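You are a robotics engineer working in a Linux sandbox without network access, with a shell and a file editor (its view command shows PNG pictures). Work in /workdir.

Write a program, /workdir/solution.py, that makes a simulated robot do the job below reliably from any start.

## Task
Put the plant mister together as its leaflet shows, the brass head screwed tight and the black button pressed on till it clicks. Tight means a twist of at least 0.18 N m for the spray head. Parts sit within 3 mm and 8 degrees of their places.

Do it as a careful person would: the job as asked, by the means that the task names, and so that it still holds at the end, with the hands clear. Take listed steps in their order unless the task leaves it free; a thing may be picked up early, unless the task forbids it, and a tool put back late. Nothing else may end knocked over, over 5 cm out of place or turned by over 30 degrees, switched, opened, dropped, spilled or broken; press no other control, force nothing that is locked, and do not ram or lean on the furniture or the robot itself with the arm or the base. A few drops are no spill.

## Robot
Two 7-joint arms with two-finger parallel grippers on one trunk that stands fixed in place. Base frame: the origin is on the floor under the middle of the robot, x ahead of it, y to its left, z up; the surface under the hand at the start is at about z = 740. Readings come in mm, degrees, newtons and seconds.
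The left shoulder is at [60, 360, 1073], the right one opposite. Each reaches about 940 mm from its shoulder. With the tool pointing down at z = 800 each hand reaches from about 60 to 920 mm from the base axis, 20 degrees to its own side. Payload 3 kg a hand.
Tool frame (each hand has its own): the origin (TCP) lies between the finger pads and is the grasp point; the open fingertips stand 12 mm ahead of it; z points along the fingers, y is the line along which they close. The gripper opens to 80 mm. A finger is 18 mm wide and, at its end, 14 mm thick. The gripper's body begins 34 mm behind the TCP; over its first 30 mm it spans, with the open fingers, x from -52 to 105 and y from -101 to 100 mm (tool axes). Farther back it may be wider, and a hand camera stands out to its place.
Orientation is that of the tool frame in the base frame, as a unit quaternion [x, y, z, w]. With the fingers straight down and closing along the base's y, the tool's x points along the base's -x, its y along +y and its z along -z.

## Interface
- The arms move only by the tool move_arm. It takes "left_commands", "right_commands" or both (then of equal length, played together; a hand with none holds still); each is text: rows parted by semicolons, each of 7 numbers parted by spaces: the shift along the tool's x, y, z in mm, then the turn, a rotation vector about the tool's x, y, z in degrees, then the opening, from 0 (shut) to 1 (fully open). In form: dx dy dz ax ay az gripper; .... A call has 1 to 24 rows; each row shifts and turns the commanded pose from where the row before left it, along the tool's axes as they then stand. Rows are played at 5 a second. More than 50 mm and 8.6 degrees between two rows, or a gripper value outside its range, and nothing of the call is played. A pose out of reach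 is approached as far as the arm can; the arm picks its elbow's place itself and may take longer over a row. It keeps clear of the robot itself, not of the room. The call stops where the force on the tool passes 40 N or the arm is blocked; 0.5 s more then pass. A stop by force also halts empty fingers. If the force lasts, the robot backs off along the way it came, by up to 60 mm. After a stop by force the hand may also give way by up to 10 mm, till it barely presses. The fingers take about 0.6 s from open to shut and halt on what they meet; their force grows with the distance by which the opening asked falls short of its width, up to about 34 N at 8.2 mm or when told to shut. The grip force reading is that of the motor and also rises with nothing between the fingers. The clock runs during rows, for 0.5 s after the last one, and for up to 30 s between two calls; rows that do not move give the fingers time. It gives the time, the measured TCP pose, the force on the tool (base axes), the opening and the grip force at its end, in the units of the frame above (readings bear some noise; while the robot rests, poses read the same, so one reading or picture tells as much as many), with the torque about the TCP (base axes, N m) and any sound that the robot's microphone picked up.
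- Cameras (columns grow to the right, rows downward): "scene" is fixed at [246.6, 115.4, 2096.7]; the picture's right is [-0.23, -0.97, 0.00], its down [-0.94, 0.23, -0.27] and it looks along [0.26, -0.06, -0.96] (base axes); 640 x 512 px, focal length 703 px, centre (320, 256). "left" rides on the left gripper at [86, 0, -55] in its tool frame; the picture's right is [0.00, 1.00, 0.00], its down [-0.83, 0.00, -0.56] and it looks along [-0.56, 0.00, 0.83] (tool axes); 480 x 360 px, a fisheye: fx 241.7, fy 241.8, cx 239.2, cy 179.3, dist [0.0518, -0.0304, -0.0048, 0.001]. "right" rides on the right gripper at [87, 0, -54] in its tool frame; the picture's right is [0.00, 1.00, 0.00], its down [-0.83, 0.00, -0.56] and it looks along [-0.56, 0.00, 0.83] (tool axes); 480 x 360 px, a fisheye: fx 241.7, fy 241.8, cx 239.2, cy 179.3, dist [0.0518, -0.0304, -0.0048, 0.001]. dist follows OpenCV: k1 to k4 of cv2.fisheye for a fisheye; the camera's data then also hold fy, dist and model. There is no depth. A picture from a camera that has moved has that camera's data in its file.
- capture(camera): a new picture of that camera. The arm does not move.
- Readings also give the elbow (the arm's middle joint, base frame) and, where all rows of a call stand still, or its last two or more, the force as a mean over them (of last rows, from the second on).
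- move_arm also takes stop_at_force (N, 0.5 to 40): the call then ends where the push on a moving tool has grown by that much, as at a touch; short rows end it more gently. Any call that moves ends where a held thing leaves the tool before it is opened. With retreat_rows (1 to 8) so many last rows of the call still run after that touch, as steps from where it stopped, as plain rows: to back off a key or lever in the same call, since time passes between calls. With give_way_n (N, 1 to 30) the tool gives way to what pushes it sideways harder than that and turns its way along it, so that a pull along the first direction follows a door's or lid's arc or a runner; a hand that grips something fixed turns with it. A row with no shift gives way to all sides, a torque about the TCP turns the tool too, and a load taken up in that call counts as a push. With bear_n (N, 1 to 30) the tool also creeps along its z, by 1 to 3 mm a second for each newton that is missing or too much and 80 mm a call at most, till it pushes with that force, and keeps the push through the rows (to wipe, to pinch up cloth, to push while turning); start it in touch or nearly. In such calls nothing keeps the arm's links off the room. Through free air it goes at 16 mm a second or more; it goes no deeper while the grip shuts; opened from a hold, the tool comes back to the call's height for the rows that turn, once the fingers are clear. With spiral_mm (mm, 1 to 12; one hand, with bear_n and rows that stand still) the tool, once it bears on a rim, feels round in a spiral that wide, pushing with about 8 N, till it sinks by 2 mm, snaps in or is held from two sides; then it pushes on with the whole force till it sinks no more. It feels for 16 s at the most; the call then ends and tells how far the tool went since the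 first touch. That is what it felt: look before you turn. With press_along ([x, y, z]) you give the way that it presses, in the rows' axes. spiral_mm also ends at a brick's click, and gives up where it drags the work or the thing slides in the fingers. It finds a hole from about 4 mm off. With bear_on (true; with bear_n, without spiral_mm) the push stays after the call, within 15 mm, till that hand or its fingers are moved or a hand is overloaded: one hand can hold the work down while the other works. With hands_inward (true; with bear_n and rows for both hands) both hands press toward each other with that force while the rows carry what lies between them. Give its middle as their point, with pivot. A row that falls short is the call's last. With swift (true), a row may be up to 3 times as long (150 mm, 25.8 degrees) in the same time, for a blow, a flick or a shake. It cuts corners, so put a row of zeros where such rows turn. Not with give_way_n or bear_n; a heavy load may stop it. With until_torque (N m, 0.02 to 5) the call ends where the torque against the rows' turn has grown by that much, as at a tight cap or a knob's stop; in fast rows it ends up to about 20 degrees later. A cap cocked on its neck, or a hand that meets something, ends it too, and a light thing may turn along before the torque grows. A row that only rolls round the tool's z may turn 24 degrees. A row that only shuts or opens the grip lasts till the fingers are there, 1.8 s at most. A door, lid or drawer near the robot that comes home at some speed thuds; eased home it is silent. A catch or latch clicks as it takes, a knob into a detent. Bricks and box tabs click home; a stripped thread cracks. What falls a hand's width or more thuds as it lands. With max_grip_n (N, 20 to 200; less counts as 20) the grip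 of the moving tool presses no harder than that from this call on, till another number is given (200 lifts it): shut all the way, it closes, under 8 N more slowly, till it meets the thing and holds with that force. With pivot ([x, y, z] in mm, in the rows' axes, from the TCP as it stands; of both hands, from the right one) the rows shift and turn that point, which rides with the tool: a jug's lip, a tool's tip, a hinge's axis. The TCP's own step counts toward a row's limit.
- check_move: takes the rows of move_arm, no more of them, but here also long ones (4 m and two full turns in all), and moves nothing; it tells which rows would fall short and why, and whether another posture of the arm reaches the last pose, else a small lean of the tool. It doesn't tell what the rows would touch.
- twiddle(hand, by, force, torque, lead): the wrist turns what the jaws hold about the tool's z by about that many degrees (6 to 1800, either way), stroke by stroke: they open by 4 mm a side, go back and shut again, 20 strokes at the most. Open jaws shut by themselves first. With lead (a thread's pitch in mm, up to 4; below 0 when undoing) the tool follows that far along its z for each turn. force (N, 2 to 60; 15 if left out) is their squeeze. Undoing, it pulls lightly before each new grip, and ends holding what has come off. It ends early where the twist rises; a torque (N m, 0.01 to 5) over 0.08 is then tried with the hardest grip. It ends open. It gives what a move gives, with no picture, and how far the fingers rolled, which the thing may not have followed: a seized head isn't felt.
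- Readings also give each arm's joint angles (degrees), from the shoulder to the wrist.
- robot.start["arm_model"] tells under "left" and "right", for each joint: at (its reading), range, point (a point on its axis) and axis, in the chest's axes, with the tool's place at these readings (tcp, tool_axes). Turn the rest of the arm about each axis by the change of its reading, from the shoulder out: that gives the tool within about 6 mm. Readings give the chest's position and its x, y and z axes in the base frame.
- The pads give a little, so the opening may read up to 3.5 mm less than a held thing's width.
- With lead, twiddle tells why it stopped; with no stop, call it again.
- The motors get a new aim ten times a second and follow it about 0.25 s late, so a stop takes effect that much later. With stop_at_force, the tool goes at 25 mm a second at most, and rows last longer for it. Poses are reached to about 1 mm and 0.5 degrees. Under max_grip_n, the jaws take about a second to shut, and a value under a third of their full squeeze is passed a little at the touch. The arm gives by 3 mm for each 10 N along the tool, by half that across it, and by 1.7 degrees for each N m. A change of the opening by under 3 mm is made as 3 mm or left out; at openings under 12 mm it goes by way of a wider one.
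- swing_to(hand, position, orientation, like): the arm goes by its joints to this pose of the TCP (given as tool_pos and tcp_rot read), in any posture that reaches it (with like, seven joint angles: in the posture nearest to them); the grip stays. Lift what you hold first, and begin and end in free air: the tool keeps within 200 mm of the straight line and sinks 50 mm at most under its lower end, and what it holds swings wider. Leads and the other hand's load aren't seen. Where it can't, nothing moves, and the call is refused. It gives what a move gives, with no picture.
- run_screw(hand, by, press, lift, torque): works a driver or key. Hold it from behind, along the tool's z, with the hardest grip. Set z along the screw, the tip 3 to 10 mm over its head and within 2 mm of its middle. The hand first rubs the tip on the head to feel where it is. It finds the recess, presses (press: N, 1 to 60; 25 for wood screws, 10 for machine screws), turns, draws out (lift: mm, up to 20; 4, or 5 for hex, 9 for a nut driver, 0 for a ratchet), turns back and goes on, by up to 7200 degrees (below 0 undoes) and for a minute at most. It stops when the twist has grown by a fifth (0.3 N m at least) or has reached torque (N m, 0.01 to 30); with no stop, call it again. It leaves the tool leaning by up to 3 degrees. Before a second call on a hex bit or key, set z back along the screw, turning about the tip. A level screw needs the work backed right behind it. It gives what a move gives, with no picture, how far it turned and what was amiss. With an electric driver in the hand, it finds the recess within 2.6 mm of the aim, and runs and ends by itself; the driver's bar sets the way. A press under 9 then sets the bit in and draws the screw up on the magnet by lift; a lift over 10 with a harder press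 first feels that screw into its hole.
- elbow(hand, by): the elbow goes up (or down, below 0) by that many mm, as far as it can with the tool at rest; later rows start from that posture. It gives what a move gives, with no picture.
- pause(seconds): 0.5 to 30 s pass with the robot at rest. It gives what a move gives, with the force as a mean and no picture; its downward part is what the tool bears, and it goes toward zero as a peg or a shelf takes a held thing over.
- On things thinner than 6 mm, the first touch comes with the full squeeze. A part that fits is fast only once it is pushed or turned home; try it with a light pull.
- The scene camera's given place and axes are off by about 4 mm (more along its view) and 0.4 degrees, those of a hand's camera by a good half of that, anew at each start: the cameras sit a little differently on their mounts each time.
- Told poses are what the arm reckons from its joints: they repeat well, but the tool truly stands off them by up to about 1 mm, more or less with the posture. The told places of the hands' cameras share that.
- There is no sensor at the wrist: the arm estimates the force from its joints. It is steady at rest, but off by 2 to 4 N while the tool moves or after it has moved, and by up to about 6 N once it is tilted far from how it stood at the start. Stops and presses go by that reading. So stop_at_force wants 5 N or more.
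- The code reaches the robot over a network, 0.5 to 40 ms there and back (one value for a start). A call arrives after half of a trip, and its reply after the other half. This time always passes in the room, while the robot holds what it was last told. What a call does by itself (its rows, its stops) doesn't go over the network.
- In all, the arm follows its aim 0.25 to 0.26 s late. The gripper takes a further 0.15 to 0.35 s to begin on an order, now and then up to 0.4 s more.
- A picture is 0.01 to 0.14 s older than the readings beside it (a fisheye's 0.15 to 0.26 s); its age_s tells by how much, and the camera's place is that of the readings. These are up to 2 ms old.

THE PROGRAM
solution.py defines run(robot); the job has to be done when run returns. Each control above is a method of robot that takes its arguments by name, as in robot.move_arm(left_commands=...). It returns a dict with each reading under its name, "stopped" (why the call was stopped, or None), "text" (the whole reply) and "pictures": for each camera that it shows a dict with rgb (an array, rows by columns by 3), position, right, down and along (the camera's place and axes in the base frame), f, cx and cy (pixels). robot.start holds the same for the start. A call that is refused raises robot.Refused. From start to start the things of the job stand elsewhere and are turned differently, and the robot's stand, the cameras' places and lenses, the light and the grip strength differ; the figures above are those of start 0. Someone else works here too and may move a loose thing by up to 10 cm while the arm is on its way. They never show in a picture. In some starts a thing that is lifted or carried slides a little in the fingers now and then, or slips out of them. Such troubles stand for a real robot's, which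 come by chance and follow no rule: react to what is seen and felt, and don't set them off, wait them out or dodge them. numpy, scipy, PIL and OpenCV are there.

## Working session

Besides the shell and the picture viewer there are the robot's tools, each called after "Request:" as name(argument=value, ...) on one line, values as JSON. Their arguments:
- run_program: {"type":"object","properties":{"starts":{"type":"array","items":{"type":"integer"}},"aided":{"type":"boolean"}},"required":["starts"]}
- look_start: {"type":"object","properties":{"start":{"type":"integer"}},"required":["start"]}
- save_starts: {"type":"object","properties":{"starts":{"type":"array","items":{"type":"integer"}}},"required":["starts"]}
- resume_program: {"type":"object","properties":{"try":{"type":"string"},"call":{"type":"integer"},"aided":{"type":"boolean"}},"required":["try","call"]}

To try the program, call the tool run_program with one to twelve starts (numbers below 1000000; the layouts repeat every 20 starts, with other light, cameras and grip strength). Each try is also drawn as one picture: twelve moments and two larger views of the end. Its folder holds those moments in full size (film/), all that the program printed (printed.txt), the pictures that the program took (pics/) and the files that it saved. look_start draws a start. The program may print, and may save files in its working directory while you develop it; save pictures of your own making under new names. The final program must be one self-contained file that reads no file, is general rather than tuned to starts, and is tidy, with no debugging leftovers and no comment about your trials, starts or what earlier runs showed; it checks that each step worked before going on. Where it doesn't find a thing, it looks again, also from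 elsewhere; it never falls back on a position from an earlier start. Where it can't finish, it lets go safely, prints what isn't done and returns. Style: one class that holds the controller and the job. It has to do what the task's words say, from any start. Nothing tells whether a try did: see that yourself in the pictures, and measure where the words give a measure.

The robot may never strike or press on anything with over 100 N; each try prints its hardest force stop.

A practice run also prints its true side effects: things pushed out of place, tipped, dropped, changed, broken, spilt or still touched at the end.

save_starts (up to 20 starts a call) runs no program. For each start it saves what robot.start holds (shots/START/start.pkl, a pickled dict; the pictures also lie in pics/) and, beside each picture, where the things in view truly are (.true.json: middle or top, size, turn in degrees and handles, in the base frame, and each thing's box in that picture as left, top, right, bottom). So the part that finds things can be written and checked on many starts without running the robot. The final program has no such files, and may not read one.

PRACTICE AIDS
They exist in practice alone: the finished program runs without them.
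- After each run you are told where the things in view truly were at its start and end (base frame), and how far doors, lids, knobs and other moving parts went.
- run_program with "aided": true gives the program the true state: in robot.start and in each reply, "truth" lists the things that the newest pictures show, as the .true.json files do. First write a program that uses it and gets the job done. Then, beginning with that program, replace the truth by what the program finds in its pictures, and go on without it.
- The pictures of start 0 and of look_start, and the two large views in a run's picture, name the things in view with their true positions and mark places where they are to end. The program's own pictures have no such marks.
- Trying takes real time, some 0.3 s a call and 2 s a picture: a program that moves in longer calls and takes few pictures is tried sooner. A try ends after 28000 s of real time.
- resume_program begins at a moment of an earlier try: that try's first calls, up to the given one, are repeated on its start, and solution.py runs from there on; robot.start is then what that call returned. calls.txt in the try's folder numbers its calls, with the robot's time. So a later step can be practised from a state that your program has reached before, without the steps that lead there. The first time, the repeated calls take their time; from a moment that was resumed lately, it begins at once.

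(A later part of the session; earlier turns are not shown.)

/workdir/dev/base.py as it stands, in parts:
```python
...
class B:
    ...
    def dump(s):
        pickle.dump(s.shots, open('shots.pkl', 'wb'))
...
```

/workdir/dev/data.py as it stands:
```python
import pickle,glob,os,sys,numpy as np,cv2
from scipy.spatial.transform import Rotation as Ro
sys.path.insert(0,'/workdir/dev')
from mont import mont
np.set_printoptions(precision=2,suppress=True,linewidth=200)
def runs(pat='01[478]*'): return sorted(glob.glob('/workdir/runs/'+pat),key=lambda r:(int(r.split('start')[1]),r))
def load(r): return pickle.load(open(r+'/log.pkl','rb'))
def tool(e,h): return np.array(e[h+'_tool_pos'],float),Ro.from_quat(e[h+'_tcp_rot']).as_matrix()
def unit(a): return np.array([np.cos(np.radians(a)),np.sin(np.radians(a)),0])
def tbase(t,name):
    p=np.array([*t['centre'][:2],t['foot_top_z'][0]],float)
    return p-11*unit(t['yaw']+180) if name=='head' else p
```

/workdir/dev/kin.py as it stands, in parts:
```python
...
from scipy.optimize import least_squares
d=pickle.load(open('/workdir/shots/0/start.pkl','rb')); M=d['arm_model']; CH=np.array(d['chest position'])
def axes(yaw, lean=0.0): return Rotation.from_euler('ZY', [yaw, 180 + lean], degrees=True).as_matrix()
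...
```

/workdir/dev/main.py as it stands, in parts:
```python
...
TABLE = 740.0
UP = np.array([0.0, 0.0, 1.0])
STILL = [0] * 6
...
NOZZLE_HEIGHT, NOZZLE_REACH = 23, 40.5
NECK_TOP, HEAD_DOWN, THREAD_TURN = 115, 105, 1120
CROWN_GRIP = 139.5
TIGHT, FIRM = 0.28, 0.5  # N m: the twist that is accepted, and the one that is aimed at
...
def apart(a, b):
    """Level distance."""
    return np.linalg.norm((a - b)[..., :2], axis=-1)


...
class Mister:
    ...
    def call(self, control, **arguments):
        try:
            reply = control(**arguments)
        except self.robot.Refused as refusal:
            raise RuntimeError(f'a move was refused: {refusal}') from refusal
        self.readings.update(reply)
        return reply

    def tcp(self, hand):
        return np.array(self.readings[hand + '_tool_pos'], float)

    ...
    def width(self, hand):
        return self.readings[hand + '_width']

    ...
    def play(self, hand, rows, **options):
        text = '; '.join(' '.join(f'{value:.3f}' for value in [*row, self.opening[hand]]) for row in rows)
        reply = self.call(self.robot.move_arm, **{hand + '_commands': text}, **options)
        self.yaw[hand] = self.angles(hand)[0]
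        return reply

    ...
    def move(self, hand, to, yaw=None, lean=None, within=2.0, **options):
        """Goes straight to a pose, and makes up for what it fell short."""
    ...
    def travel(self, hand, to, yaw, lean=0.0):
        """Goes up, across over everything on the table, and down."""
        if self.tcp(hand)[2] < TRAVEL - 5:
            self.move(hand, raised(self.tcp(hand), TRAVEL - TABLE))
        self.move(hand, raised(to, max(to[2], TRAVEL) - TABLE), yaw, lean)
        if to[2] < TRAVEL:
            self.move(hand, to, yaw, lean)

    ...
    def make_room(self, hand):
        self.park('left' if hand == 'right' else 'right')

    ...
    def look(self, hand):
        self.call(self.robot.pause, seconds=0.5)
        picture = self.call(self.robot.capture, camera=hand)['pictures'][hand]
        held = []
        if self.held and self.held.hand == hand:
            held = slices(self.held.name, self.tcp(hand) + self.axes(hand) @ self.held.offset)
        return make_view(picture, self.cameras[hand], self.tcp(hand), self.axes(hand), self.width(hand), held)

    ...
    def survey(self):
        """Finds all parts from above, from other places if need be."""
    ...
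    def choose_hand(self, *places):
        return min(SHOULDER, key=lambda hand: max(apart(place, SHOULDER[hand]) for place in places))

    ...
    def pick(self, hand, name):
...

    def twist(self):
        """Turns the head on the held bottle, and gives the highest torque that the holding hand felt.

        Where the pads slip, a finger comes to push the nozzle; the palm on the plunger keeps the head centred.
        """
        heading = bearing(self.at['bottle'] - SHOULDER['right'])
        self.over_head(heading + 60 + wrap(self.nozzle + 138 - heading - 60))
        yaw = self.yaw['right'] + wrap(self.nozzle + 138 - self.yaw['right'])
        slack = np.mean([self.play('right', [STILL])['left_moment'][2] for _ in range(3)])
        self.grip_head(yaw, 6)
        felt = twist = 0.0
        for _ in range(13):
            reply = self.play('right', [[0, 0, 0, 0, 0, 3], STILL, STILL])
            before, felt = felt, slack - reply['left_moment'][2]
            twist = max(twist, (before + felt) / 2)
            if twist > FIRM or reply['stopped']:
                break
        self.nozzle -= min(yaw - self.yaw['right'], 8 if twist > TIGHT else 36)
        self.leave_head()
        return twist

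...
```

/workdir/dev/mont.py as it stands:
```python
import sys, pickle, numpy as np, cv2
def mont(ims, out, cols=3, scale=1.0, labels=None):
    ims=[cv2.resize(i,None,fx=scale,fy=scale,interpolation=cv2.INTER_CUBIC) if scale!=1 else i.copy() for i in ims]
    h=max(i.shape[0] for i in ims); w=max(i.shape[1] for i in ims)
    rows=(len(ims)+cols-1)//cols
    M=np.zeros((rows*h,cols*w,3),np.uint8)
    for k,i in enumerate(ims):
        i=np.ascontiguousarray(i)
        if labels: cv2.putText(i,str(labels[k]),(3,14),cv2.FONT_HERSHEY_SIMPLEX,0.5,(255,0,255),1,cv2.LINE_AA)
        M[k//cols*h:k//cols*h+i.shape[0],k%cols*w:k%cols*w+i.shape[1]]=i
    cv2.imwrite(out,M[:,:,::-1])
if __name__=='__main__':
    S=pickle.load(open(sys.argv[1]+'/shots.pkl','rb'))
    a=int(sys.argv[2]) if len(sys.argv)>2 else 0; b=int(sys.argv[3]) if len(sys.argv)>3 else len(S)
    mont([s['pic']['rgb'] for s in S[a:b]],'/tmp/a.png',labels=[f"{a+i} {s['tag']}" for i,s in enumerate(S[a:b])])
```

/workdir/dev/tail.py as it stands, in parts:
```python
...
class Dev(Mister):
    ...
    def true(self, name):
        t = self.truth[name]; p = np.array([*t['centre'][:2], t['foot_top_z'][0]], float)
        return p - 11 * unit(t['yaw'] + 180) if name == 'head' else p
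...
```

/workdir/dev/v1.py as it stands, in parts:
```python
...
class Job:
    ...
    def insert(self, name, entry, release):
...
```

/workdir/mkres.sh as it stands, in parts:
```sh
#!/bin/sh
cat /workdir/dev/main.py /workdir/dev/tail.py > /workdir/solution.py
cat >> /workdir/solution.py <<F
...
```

```bash
cd /workdir
python - <<'E'
s=open('dev/main.py').read()
def rep(a,b):
    global s
    assert s.count(a)>=1,a
    s=s.replace(a,b)
rep("115, 105, 1120","115, 105, 1300")
rep('''    def twist(self):
        """Turns the head on the held bottle, and gives the highest torque that the holding hand felt.
''','''    def torque(self, *rows):
        """Plays rows with the right hand. Gives the twist between the hands, as the mean of their readings."""
        reply = self.play('right', rows)
        if reply['stopped']:
            raise RuntimeError(f'the right hand was stopped: {reply["stopped"]}')
        return (reply['right_moment'][2] - reply['left_moment'][2]) / 2

    def twist(self):
        """Turns the head on the held bottle, and gives the highest torque that the hands felt.
''')
rep("np.mean([self.play('right', [STILL])['left_moment'][2] for _ in range(3)])","np.mean([self.torque(STILL) for _ in range(3)])")
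rep('''            reply = self.play('right', [[0, 0, 0, 0, 0, 3], STILL, STILL])
            before, felt = felt, slack - reply['left_moment'][2]
''','''            before, felt = felt, self.torque([0, 0, 0, 0, 0, 3], STILL, STILL) - slack
''')
rep("if twist > FIRM or reply['stopped']:","if twist > FIRM:")
open('dev/main.py','w').write(s)
import pickle
st=pickle.load(open('shots/0/start.pkl','rb')) if __import__('os').path.exists('shots/0/start.pkl') else None
for h in ('left','right'): print(h,[j['range'] for j in st['arm_model'][h]['joints']] if 'joints' in st['arm_model'][h] else st['arm_model'][h])
E
cp dev/main.py dev/main_028.py
python - <<'E'
import sys; sys.path.insert(0,'/workdir/dev')
from data import *
L=load('/workdir/runs/027_start55'); ims=[]
for e in L[:100]:
    if e['kind']=='capture' and (e['n']>75 or 60<e['n']<70):
        for k,p in e['pictures'].items(): ims.append(cv2.resize(p['rgb'],None,fx=1.3,fy=1.3,interpolation=cv2.INTER_CUBIC))
L=load('/workdir/runs/026_start12'); ims=ims[2:6]+[cv2.resize(e['pictures']['left']['rgb'][130:310,120:360],(624,468),interpolation=cv2.INTER_CUBIC) for e in L[70:100] if e['kind']=='capture' and e['held']][:1]
mont(ims,'/tmp/a.png',cols=3)
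E
```

```text
left {'at': [7.32, -18.16, 7.75, 142.22, 2.92, 55.85, 13.09], 'range': [[-164.0, 164.0], [-99.0, 99.0], [-164.0, 164.0], [6.0, 174.0], [-164.0, 164.0], [-33.0, 179.0], [-209.0, 119.0]], 'point': [[60.0, 360.0, 0.0], [60.0, 360.0, 0.0], [-37.7, 372.5, 300.3], [37.9, 351.6, 325.7], [391.6, 265.4, 178.2], [391.6, 265.4, 178.2], [477.2, 245.5, 71.1]], 'axis': [[0.0, 0.0, -1.0], [0.1273, 0.9919, 0.0], [0.3092, -0.0397, -0.9502], [0.2533, 0.9665, 0.042], [-0.8059, 0.1868, 0.5618], [0.2257, 0.9742, -0.0001], [0.0006, 0.0, 1.0]], 'slides': [False, False, False, False, False, False, False], 'tcp': [477.2, 245.5, -28.9], 'tool_axes': [[-1.0, -0.0007, 0.0006], [-0.0007, 1.0, 0.0], [-0.0006, 0.0, -1.0]]}
right {'at': [5.61, -15.37, 9.27, 142.29, 3.09, 53.0, 12.72], 'range': [[-164.0, 164.0], [-99.0, 99.0], [-164.0, 164.0], [6.0, 174.0], [-164.0, 164.0], [-33.0, 179.0], [-209.0, 119.0]], 'point': [[60.0, -360.0, 0.0], [60.0, -360.0, 0.0], [-23.4, -368.2, 304.7], [53.5, -347.3, 326.3], [399.8, -264.7, 160.6], [399.8, -264.7, 160.6], [485.6, -245.4, 53.5]], 'axis': [[0.0, 0.0, 1.0], [-0.0978, 0.9952, 0.0], [-0.2639, -0.0259, 0.9642], [-0.251, 0.967, -0.0427], [0.7784, 0.1755, -0.6027], [-0.2197, 0.9756, 0.0003], [-0.0011, 0.0, -1.0]], 'slides': [False, False, False, False, False, False, False], 'tcp': [485.5, -245.4, -46.5], 'tool_axes': [[-1.0, 0.0005, 0.0011], [0.0005, 1.0, 0.0], [-0.0011, 0.0, -1.0]]}Traceback (most recent call last):
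  File "<stdin>", line 7, in <module>
KeyError: 'left'
```

View /tmp/a.png

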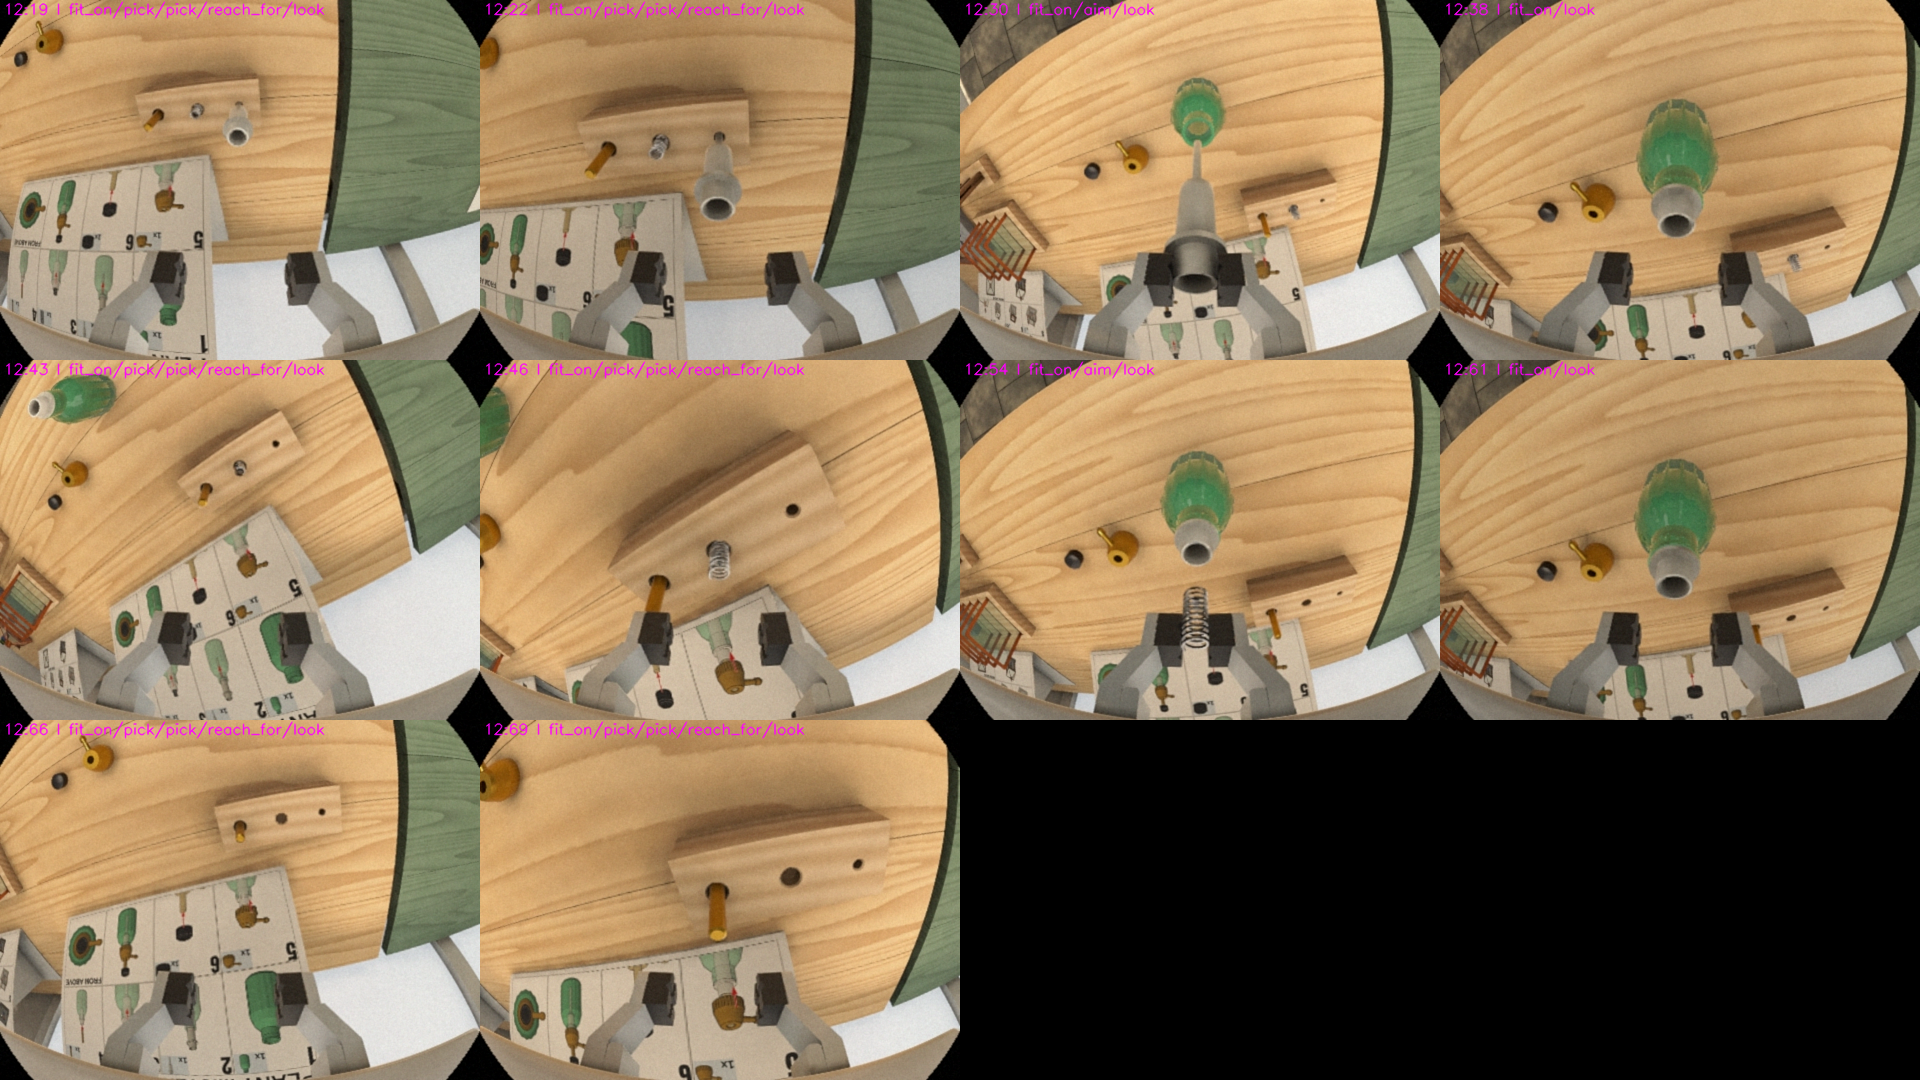

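```bash
cd /workdir && python - <<'E'
import sys; sys.path.insert(0,'/workdir/dev')
from data import *
L=load('/workdir/runs/027_start55'); ims=[]
for e in L[76:100]:
    if e['kind']=='capture': ims+= [p['rgb'] for p in e['pictures'].values()]
L=load('/workdir/runs/026_start12'); 
ims=ims[1:4]+[cv2.resize(list(e['pictures'].values())[0]['rgb'][150:330,120:360],(480,360),interpolation=cv2.INTER_CUBIC) for e in L[60:100] if e['kind']=='capture' and e['held'] and e['held']['name']=='plunger'][:1]
mont(ims,'/tmp/a.png',cols=2)
E
```

```text
(no output)
```

View /tmp/a.png

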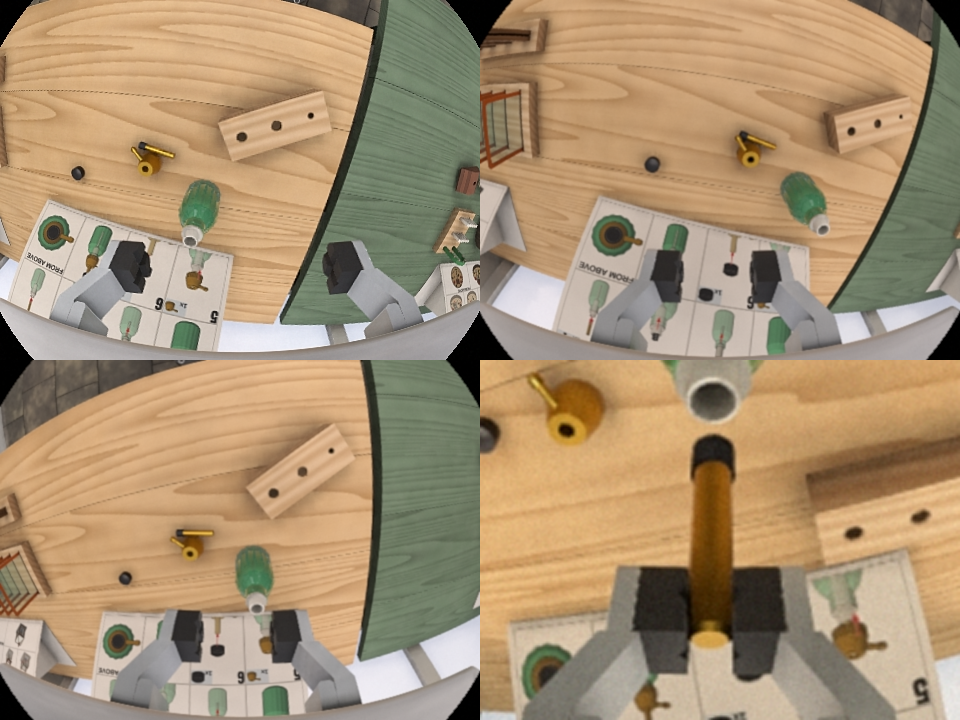

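```bash
cd /workdir && python - <<'E'
import sys; sys.path.insert(0,'/workdir/dev')
from data import *
L=load('/workdir/runs/027_start55'); print(L[80]['truth']['plunger'])
E
cat > /tmp/exp.py <<'E'

def run(robot):
    job = Dev(robot); rng = np.random.default_rng(int(job.tcp('left').sum() * 10))
    try:
        job.survey()
        for name in ('barrel', 'spring', 'plunger', 'head', 'button'):
            hand = job.choose_hand(job.at[name]); h = rng.uniform(25, 130)
            try:
                job.pick(hand, name); job.move(hand, job.tcp(hand) + (h - 15) * UP, step=25)
                job.opening[hand] = job.width(hand) / 80 + .15; job.play(hand, [[0, 0, -15, 0, 0, 0]] * 4); job.held = None
                job.call(robot.pause, seconds=3); job.call(robot.capture, camera=hand)
                t = job.truth[name]; print(name[:4], int(h), 'moved', int(apart(job.true(name), job.at[name])), 'z', int(t['centre'][2] - TABLE), 'tilt', t['tilt'], end='; ')
            except RuntimeError as e:
                print(name, 'X', str(e)[:30], end='; '); job.held = None
        for hand, sign in (('left', 1), ('right', -1)):
            job.make_room(hand); job.opening[hand] = 1
            for x, y, yaw in ((610, 170, -10), (560, 20, 10)):
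                job.travel(hand, np.array([x, sign * y, 1040.0]), sign * yaw, 10); job.look(hand)
    finally:
        pickle.dump(job.log, open('log.pkl', 'wb'))
E
cat dev/main.py dev/tail.py /tmp/exp.py > solution.py
```

```text
{'name': 'pump plunger', 'centre': [622.0, -104.0, 746.0], 'size': [12.0, 12.0, 62.0], 'yaw': -11.0, 'tilt': 91, 'foot_top_z': [738.0, 753.0]}
```

Request:
run_program(starts=[0,1,3,5,6,8,11,12], aided=true)

```text
start 0: the program ran to its end; ended at 160 s after 112 calls; force stops 0; side effects: none; picture: runs/028_start0/film.png
truly, at the start (base frame, mm): mister bottle middle [594.0, -36.0, 797.0], turned 178.0 degrees; pump barrel middle [649.0, 225.0, 807.0], turned -63.0 degrees; pump spring middle [669.0, 180.0, 788.0], turned -63.0 degrees; pump plunger middle [692.0, 136.0, 793.0], turned -63.0 degrees; spray head middle [522.0, -145.0, 756.0], turned 89.0 degrees; thumb button middle [753.0, 20.0, 748.0], turned -58.0 degrees; corner post middle [487.0, -310.0, 819.0], turned 0.0 degrees; corner post middle [487.0, -360.0, 819.0], turned -90.0 degrees; corner post middle [487.0, -410.0, 819.0], turned -90.0 degrees; clear pane middle [637.0, -319.0, 803.0], turned 0.0 degrees; clear pane middle [637.0, -363.0, 803.0], turned 0.0 degrees; corner post middle [487.0, -460.0, 819.0], turned 180.0 degrees; post holder middle [487.0, -385.0, 753.0], turned -90.0 degrees; clear pane middle [637.0, -407.0, 803.0], turned 0.0 degrees; clear pane middle [637.0, -451.0, 803.0], turned 0.0 degrees; pane holder middle [637.0, -385.0, 753.0], turned -90.0 degrees
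truly, at the end (base frame, mm): mister bottle middle [594.0, -36.0, 797.0], turned 178.0 degrees; pump barrel middle [649.0, 225.0, 807.0], turned -63.0 degrees; pump spring middle [666.0, 180.0, 789.0], turned -63.0 degrees; pump plunger middle [692.0, 135.0, 793.0], turned -63.0 degrees; spray head middle [531.0, -130.0, 756.0], turned 118.0 degrees; thumb button middle [748.0, 17.0, 748.0], turned -56.0 degrees; pump parts holder middle [669.0, 180.0, 761.0], turned -63.0 degrees; corner post middle [487.0, -310.0, 819.0], turned 0.0 degrees; clear pane middle [637.0, -319.0, 803.0], turned 0.0 degrees; mister leaflet middle [897.0, 98.0, 873.0], turned -92.0 degrees; corner post middle [487.0, -360.0, 819.0], turned -90.0 degrees; clear pane middle [637.0, -363.0, 803.0], turned 0.0 degrees
barr 64 moved 0 z 67 tilt 3; spri 63 moved 3 z 49 tilt 18; plun 77 moved 0 z 53 tilt 0; head 129 moved 14 z 16 tilt 0; butt 39 moved 6 z 8 tilt 0;

start 1: the program ran to its end; ended at 189 s after 134 calls; force stops 0; side effects: none; picture: runs/028_start1/film.png
truly, at the start (base frame, mm): mister bottle middle [600.0, 149.0, 797.0], turned -120.0 degrees; pump barrel middle [724.0, 272.0, 807.0], turned -70.0 degrees; pump spring middle [739.0, 225.0, 788.0], turned -70.0 degrees; pump plunger middle [756.0, 178.0, 793.0], turned -70.0 degrees; spray head middle [722.0, -47.0, 756.0], turned -161.0 degrees; thumb button middle [789.0, -202.0, 748.0], turned -87.0 degrees; corner post middle [587.0, -360.0, 819.0], turned 0.0 degrees; pump parts holder middle [739.0, 225.0, 761.0], turned -70.0 degrees; corner post middle [587.0, -410.0, 819.0], turned -90.0 degrees
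truly, at the end (base frame, mm): mister bottle middle [600.0, 149.0, 797.0], turned -120.0 degrees; pump barrel middle [725.0, 272.0, 807.0], turned -70.0 degrees; pump spring middle [736.0, 230.0, 790.0], turned -84.0 degrees; pump plunger middle [756.0, 178.0, 793.0], turned -69.0 degrees; spray head middle [754.0, -171.0, 756.0], turned 162.0 degrees; thumb button middle [746.0, -254.0, 748.0], turned -93.0 degrees; corner post middle [587.0, -360.0, 819.0], turned 0.0 degrees; pump parts holder middle [739.0, 225.0, 761.0], turned -70.0 degrees; corner post middle [587.0, -410.0, 819.0], turned -90.0 degrees; mister leaflet middle [954.0, 57.0, 873.0], turned -88.0 degrees
barr 32 moved 0 z 67 tilt 2; spri 82 moved 5 z 50 tilt 33; plun 27 moved 1 z 53 tilt 0; head 86 moved 121 z 16 tilt 180; butt 81 moved 1 z 8 tilt 0;

start 3: the program ran to its end; ended at 153 s after 106 calls; force stops 0; side effects: none; picture: runs/028_start3/film.png
truly, at the start (base frame, mm): mister bottle middle [487.0, 132.0, 797.0], turned 14.0 degrees; pump barrel middle [667.0, 137.0, 807.0], turned -105.0 degrees; pump spring middle [653.0, 89.0, 788.0], turned -105.0 degrees; pump plunger middle [640.0, 41.0, 793.0], turned -105.0 degrees; spray head middle [691.0, -55.0, 756.0], turned -86.0 degrees; thumb button middle [650.0, -134.0, 748.0], turned 70.0 degrees; corner post middle [537.0, -360.0, 819.0], turned 0.0 degrees; corner post middle [537.0, -410.0, 819.0], turned -90.0 degrees; clear pane middle [687.0, -369.0, 803.0], turned 0.0 degrees; corner post middle [537.0, -460.0, 819.0], turned -90.0 degrees; pump parts holder middle [653.0, 89.0, 761.0], turned -105.0 degrees; clear pane middle [687.0, -413.0, 803.0], turned 0.0 degrees; post holder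 middle [537.0, -435.0, 753.0], turned -90.0 degrees; corner post middle [537.0, -510.0, 819.0], turned 180.0 degrees; clear pane middle [687.0, -457.0, 803.0], turned 0.0 degrees; pane holder middle [687.0, -435.0, 753.0], turned -90.0 degrees
truly, at the end (base frame, mm): mister bottle middle [487.0, 132.0, 797.0], turned 14.0 degrees; pump barrel middle [667.0, 136.0, 807.0], turned -105.0 degrees; pump spring middle [668.0, 103.0, 788.0], turned -179.0 degrees; pump plunger middle [548.0, 126.0, 746.0], turned 53.0 degrees; spray head middle [722.0, -70.0, 756.0], turned -94.0 degrees; thumb button middle [647.0, -135.0, 748.0], turned 70.0 degrees; pump parts holder middle [653.0, 89.0, 761.0], turned -105.0 degrees; mister leaflet middle [891.0, 19.0, 873.0], turned -90.0 degrees; corner post middle [537.0, -360.0, 819.0], turned 0.0 degrees; clear pane middle [687.0, -369.0, 803.0], turned 0.0 degrees; corner post middle [537.0, -410.0, 819.0], turned -90.0 degrees
barr 97 moved 0 z 67 tilt 3; spri 50 moved 18 z 48 tilt 90; plun 125 moved 124 z 6 tilt 91; head 103 moved 32 z 16 tilt 0; butt 60 moved 3 z 8 tilt 0;

start 5: the program ran to its end; ended at 158 s after 111 calls; force stops 0; side effects: none; picture: runs/028_start5/film.png
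truly, at the start (base frame, mm): mister bottle middle [473.0, 183.0, 797.0], turned -9.0 degrees; pump barrel middle [639.0, 121.0, 807.0], turned -86.0 degrees; pump spring middle [641.0, 72.0, 788.0], turned -86.0 degrees; pump plunger middle [645.0, 22.0, 793.0], turned -86.0 degrees; spray head middle [484.0, 13.0, 756.0], turned 171.0 degrees; thumb button middle [558.0, -37.0, 748.0], turned 146.0 degrees; pump parts holder middle [641.0, 72.0, 761.0], turned -86.0 degrees; corner post middle [487.0, -360.0, 819.0], turned 0.0 degrees; clear pane middle [637.0, -369.0, 803.0], turned 0.0 degrees; corner post middle [487.0, -410.0, 819.0], turned -90.0 degrees; clear pane middle [637.0, -413.0, 803.0], turned 0.0 degrees; mister leaflet middle [892.0, 45.0, 873.0], turned -79.0 degrees; corner post middle [487.0, -460.0, 819.0], turned -90.0 degrees; clear pane middle [637.0, -457.0, 803.0], turned 0.0 degrees
truly, at the end (base frame, mm): mister bottle middle [473.0, 183.0, 797.0], turned -9.0 degrees; pump barrel middle [640.0, 121.0, 807.0], turned -86.0 degrees; pump spring middle [642.0, 72.0, 788.0], turned -86.0 degrees; pump plunger middle [645.0, 21.0, 793.0], turned -83.0 degrees; spray head middle [486.0, -30.0, 756.0], turned -168.0 degrees; thumb button middle [559.0, -36.0, 748.0], turned 146.0 degrees; pump parts holder middle [641.0, 72.0, 761.0], turned -86.0 degrees; mister leaflet middle [892.0, 45.0, 873.0], turned -79.0 degrees; corner post middle [487.0, -360.0, 819.0], turned 0.0 degrees; clear pane middle [637.0, -369.0, 803.0], turned 0.0 degrees
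barr 48 moved 0 z 67 tilt 3; spri 127 moved 0 z 48 tilt 0; plun 112 moved 1 z 53 tilt 0; head 80 moved 47 z 16 tilt 180; butt 116 moved 1 z 8 tilt 0;

start 6: the program ran to its end; ended at 148 s after 108 calls; force stops 0; side effects: none; picture: runs/028_start6/film.png
truly, at the start (base frame, mm): mister bottle middle [500.0, -18.0, 797.0], turned 111.0 degrees; pump barrel middle [648.0, 117.0, 807.0], turned -113.0 degrees; pump spring middle [628.0, 72.0, 788.0], turned -113.0 degrees; pump plunger middle [608.0, 26.0, 793.0], turned -113.0 degrees; spray head middle [534.0, -124.0, 756.0], turned -167.0 degrees; thumb button middle [593.0, -258.0, 748.0], turned 31.0 degrees; clear pane middle [637.0, -469.0, 803.0], turned 0.0 degrees; corner post middle [487.0, -460.0, 819.0], turned 0.0 degrees; pump parts holder middle [628.0, 72.0, 761.0], turned -113.0 degrees; clear pane middle [637.0, -513.0, 803.0], turned 0.0 degrees; corner post middle [487.0, -510.0, 819.0], turned -90.0 degrees; mister leaflet middle [896.0, -92.0, 873.0], turned -82.0 degrees; clear pane middle [637.0, -557.0, 803.0], turned 0.0 degrees; corner post middle [487.0, -560.0, 819.0], turned -90.0 degrees; pane holder middle [637.0, -535.0, 753.0], turned -90.0 degrees; clear pane middle [637.0, -601.0, 803.0], turned 0.0 degrees
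truly, at the end (base frame, mm): mister bottle middle [500.0, -18.0, 797.0], turned 111.0 degrees; pump barrel middle [648.0, 116.0, 807.0], turned -113.0 degrees; pump spring middle [628.0, 82.0, 788.0], turned 173.0 degrees; pump plunger middle [611.0, 28.0, 793.0], turned -112.0 degrees; spray head middle [537.0, -128.0, 756.0], turned -175.0 degrees; thumb button middle [594.0, -255.0, 748.0], turned 31.0 degrees; pump parts holder middle [628.0, 72.0, 761.0], turned -113.0 degrees; mister leaflet middle [896.0, -92.0, 873.0], turned -82.0 degrees
barr 69 moved 0 z 67 tilt 3; spri 99 moved 7 z 48 tilt 89; plun 82 moved 3 z 53 tilt 8; head 127 moved 4 z 16 tilt 0; butt 110 moved 4 z 8 tilt 0;

start 8: the program ran to its end; ended at 141 s after 103 calls; force stops 0; side effects: none; picture: runs/028_start8/film.png
truly, at the start (base frame, mm): mister bottle middle [668.0, 62.0, 797.0], turned -125.0 degrees; pump barrel middle [741.0, 259.0, 807.0], turned -105.0 degrees; pump spring middle [727.0, 212.0, 788.0], turned -105.0 degrees; pump plunger middle [714.0, 164.0, 793.0], turned -105.0 degrees; spray head middle [531.0, -107.0, 756.0], turned -113.0 degrees; thumb button middle [577.0, -3.0, 748.0], turned -99.0 degrees; corner post middle [587.0, -360.0, 819.0], turned 0.0 degrees; corner post middle [587.0, -410.0, 819.0], turned -90.0 degrees; clear pane middle [737.0, -369.0, 803.0], turned 0.0 degrees; pump parts holder middle [727.0, 212.0, 761.0], turned -105.0 degrees; clear pane middle [737.0, -413.0, 803.0], turned 0.0 degrees; corner post middle [587.0, -460.0, 819.0], turned -90.0 degrees; post holder middle [587.0, -435.0, 753.0], turned -90.0 degrees; clear pane middle [737.0, -457.0, 803.0], turned 0.0 degrees; corner post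 middle [587.0, -510.0, 819.0], turned -180.0 degrees; pane holder middle [737.0, -435.0, 753.0], turned -90.0 degrees
truly, at the end (base frame, mm): mister bottle middle [668.0, 62.0, 797.0], turned -125.0 degrees; pump barrel middle [742.0, 262.0, 807.0], turned -103.0 degrees; pump spring middle [727.0, 212.0, 788.0], turned -105.0 degrees; pump plunger middle [813.0, 109.0, 746.0], turned 61.0 degrees; spray head middle [570.0, -120.0, 756.0], turned 170.0 degrees; thumb button middle [629.0, 20.0, 747.0], turned -32.0 degrees; pump parts holder middle [727.0, 212.0, 761.0], turned -105.0 degrees; corner post middle [587.0, -360.0, 819.0], turned 0.0 degrees; mister leaflet middle [938.0, 32.0, 873.0], turned -98.0 degrees; corner post middle [587.0, -410.0, 819.0], turned -90.0 degrees
barr 124 moved 0 z 67 tilt 3; spring X the left hand was stopped: sto; plun 126 moved 113 z 6 tilt 91; head 32 moved 31 z 16 tilt 0; butt 75 moved 56 z 7 tilt 180;

start 11: the program ran to its end; ended at 153 s after 112 calls; force stops 0; side effects: none; picture: runs/028_start11/film.png
truly, at the start (base frame, mm): mister bottle middle [547.0, -19.0, 797.0], turned 141.0 degrees; pump barrel middle [578.0, 205.0, 807.0], turned -69.0 degrees; pump spring middle [594.0, 158.0, 788.0], turned -69.0 degrees; pump plunger middle [612.0, 111.0, 793.0], turned -69.0 degrees; spray head middle [633.0, -123.0, 756.0], turned -65.0 degrees; thumb button middle [683.0, -38.0, 748.0], turned 54.0 degrees; corner post middle [487.0, -410.0, 819.0], turned 0.0 degrees; pump parts holder middle [594.0, 158.0, 761.0], turned -69.0 degrees; clear pane middle [637.0, -419.0, 803.0], turned 0.0 degrees; corner post middle [487.0, -460.0, 819.0], turned -90.0 degrees; clear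 pane middle [637.0, -463.0, 803.0], turned 0.0 degrees; corner post middle [487.0, -510.0, 819.0], turned -90.0 degrees; clear pane middle [637.0, -507.0, 803.0], turned 0.0 degrees; post holder middle [487.0, -485.0, 753.0], turned -90.0 degrees; pane holder middle [637.0, -485.0, 753.0], turned -90.0 degrees; corner post middle [487.0, -560.0, 819.0], turned 180.0 degrees
truly, at the end (base frame, mm): mister bottle middle [547.0, -19.0, 797.0], turned 141.0 degrees; pump barrel middle [578.0, 205.0, 807.0], turned -69.0 degrees; pump spring middle [594.0, 159.0, 788.0], turned -71.0 degrees; pump plunger middle [612.0, 111.0, 793.0], turned -54.0 degrees; spray head middle [640.0, -129.0, 756.0], turned -53.0 degrees; thumb button middle [707.0, -6.0, 747.0], turned -123.0 degrees; pump parts holder middle [594.0, 158.0, 761.0], turned -69.0 degrees; mister leaflet middle [896.0, -9.0, 873.0], turned -105.0 degrees
barr 46 moved 0 z 67 tilt 3; spri 34 moved 2 z 48 tilt 0; plun 88 moved 2 z 53 tilt 0; head 33 moved 9 z 16 tilt 0; butt 121 moved 39 z 7 tilt 180;

start 12: the program ran to its end; ended at 234 s after 145 calls; force stops 0; side effects: none; picture: runs/028_start12/film.png
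truly, at the start (base frame, mm): mister bottle middle [563.0, 17.0, 797.0], turned 175.0 degrees; pump barrel middle [757.0, 162.0, 807.0], turned -90.0 degrees; pump spring middle [756.0, 113.0, 788.0], turned -90.0 degrees; pump plunger middle [755.0, 63.0, 793.0], turned -90.0 degrees; spray head middle [607.0, -97.0, 756.0], turned 12.0 degrees; thumb button middle [617.0, -174.0, 748.0], turned 175.0 degrees; corner post middle [537.0, -410.0, 819.0], turned 0.0 degrees; corner post middle [537.0, -460.0, 819.0], turned -90.0 degrees; clear pane middle [687.0, -419.0, 803.0], turned 0.0 degrees; corner post middle [537.0, -510.0, 819.0], turned -90.0 degrees; clear pane middle [687.0, -463.0, 803.0], turned 0.0 degrees; pump parts holder middle [756.0, 113.0, 761.0], turned -90.0 degrees; clear pane middle [687.0, -507.0, 803.0], turned 0.0 degrees; post holder middle [537.0, -485.0, 753.0], turned -90.0 degrees; corner post middle [537.0, -560.0, 819.0], turned 180.0 degrees
truly, at the end (base frame, mm): mister bottle middle [563.0, 17.0, 797.0], turned 175.0 degrees; pump barrel middle [758.0, 162.0, 807.0], turned -90.0 degrees; pump spring middle [755.0, 114.0, 788.0], turned -90.0 degrees; pump plunger middle [762.0, 53.0, 788.0], turned -139.0 degrees; spray head middle [625.0, -108.0, 756.0], turned 36.0 degrees; thumb button middle [689.0, -214.0, 748.0], turned 172.0 degrees; pump parts holder middle [755.0, 113.0, 761.0], turned -90.0 degrees; mister leaflet middle [939.0, -97.0, 873.0], turned -89.0 degrees
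barr 85 moved 1 z 67 tilt 2; spri 62 moved 0 z 48 tilt 0; plun 117 moved 12 z 48 tilt 91; head 91 moved 16 z 16 tilt 0; button X the plunger is nowhere to be s;
```

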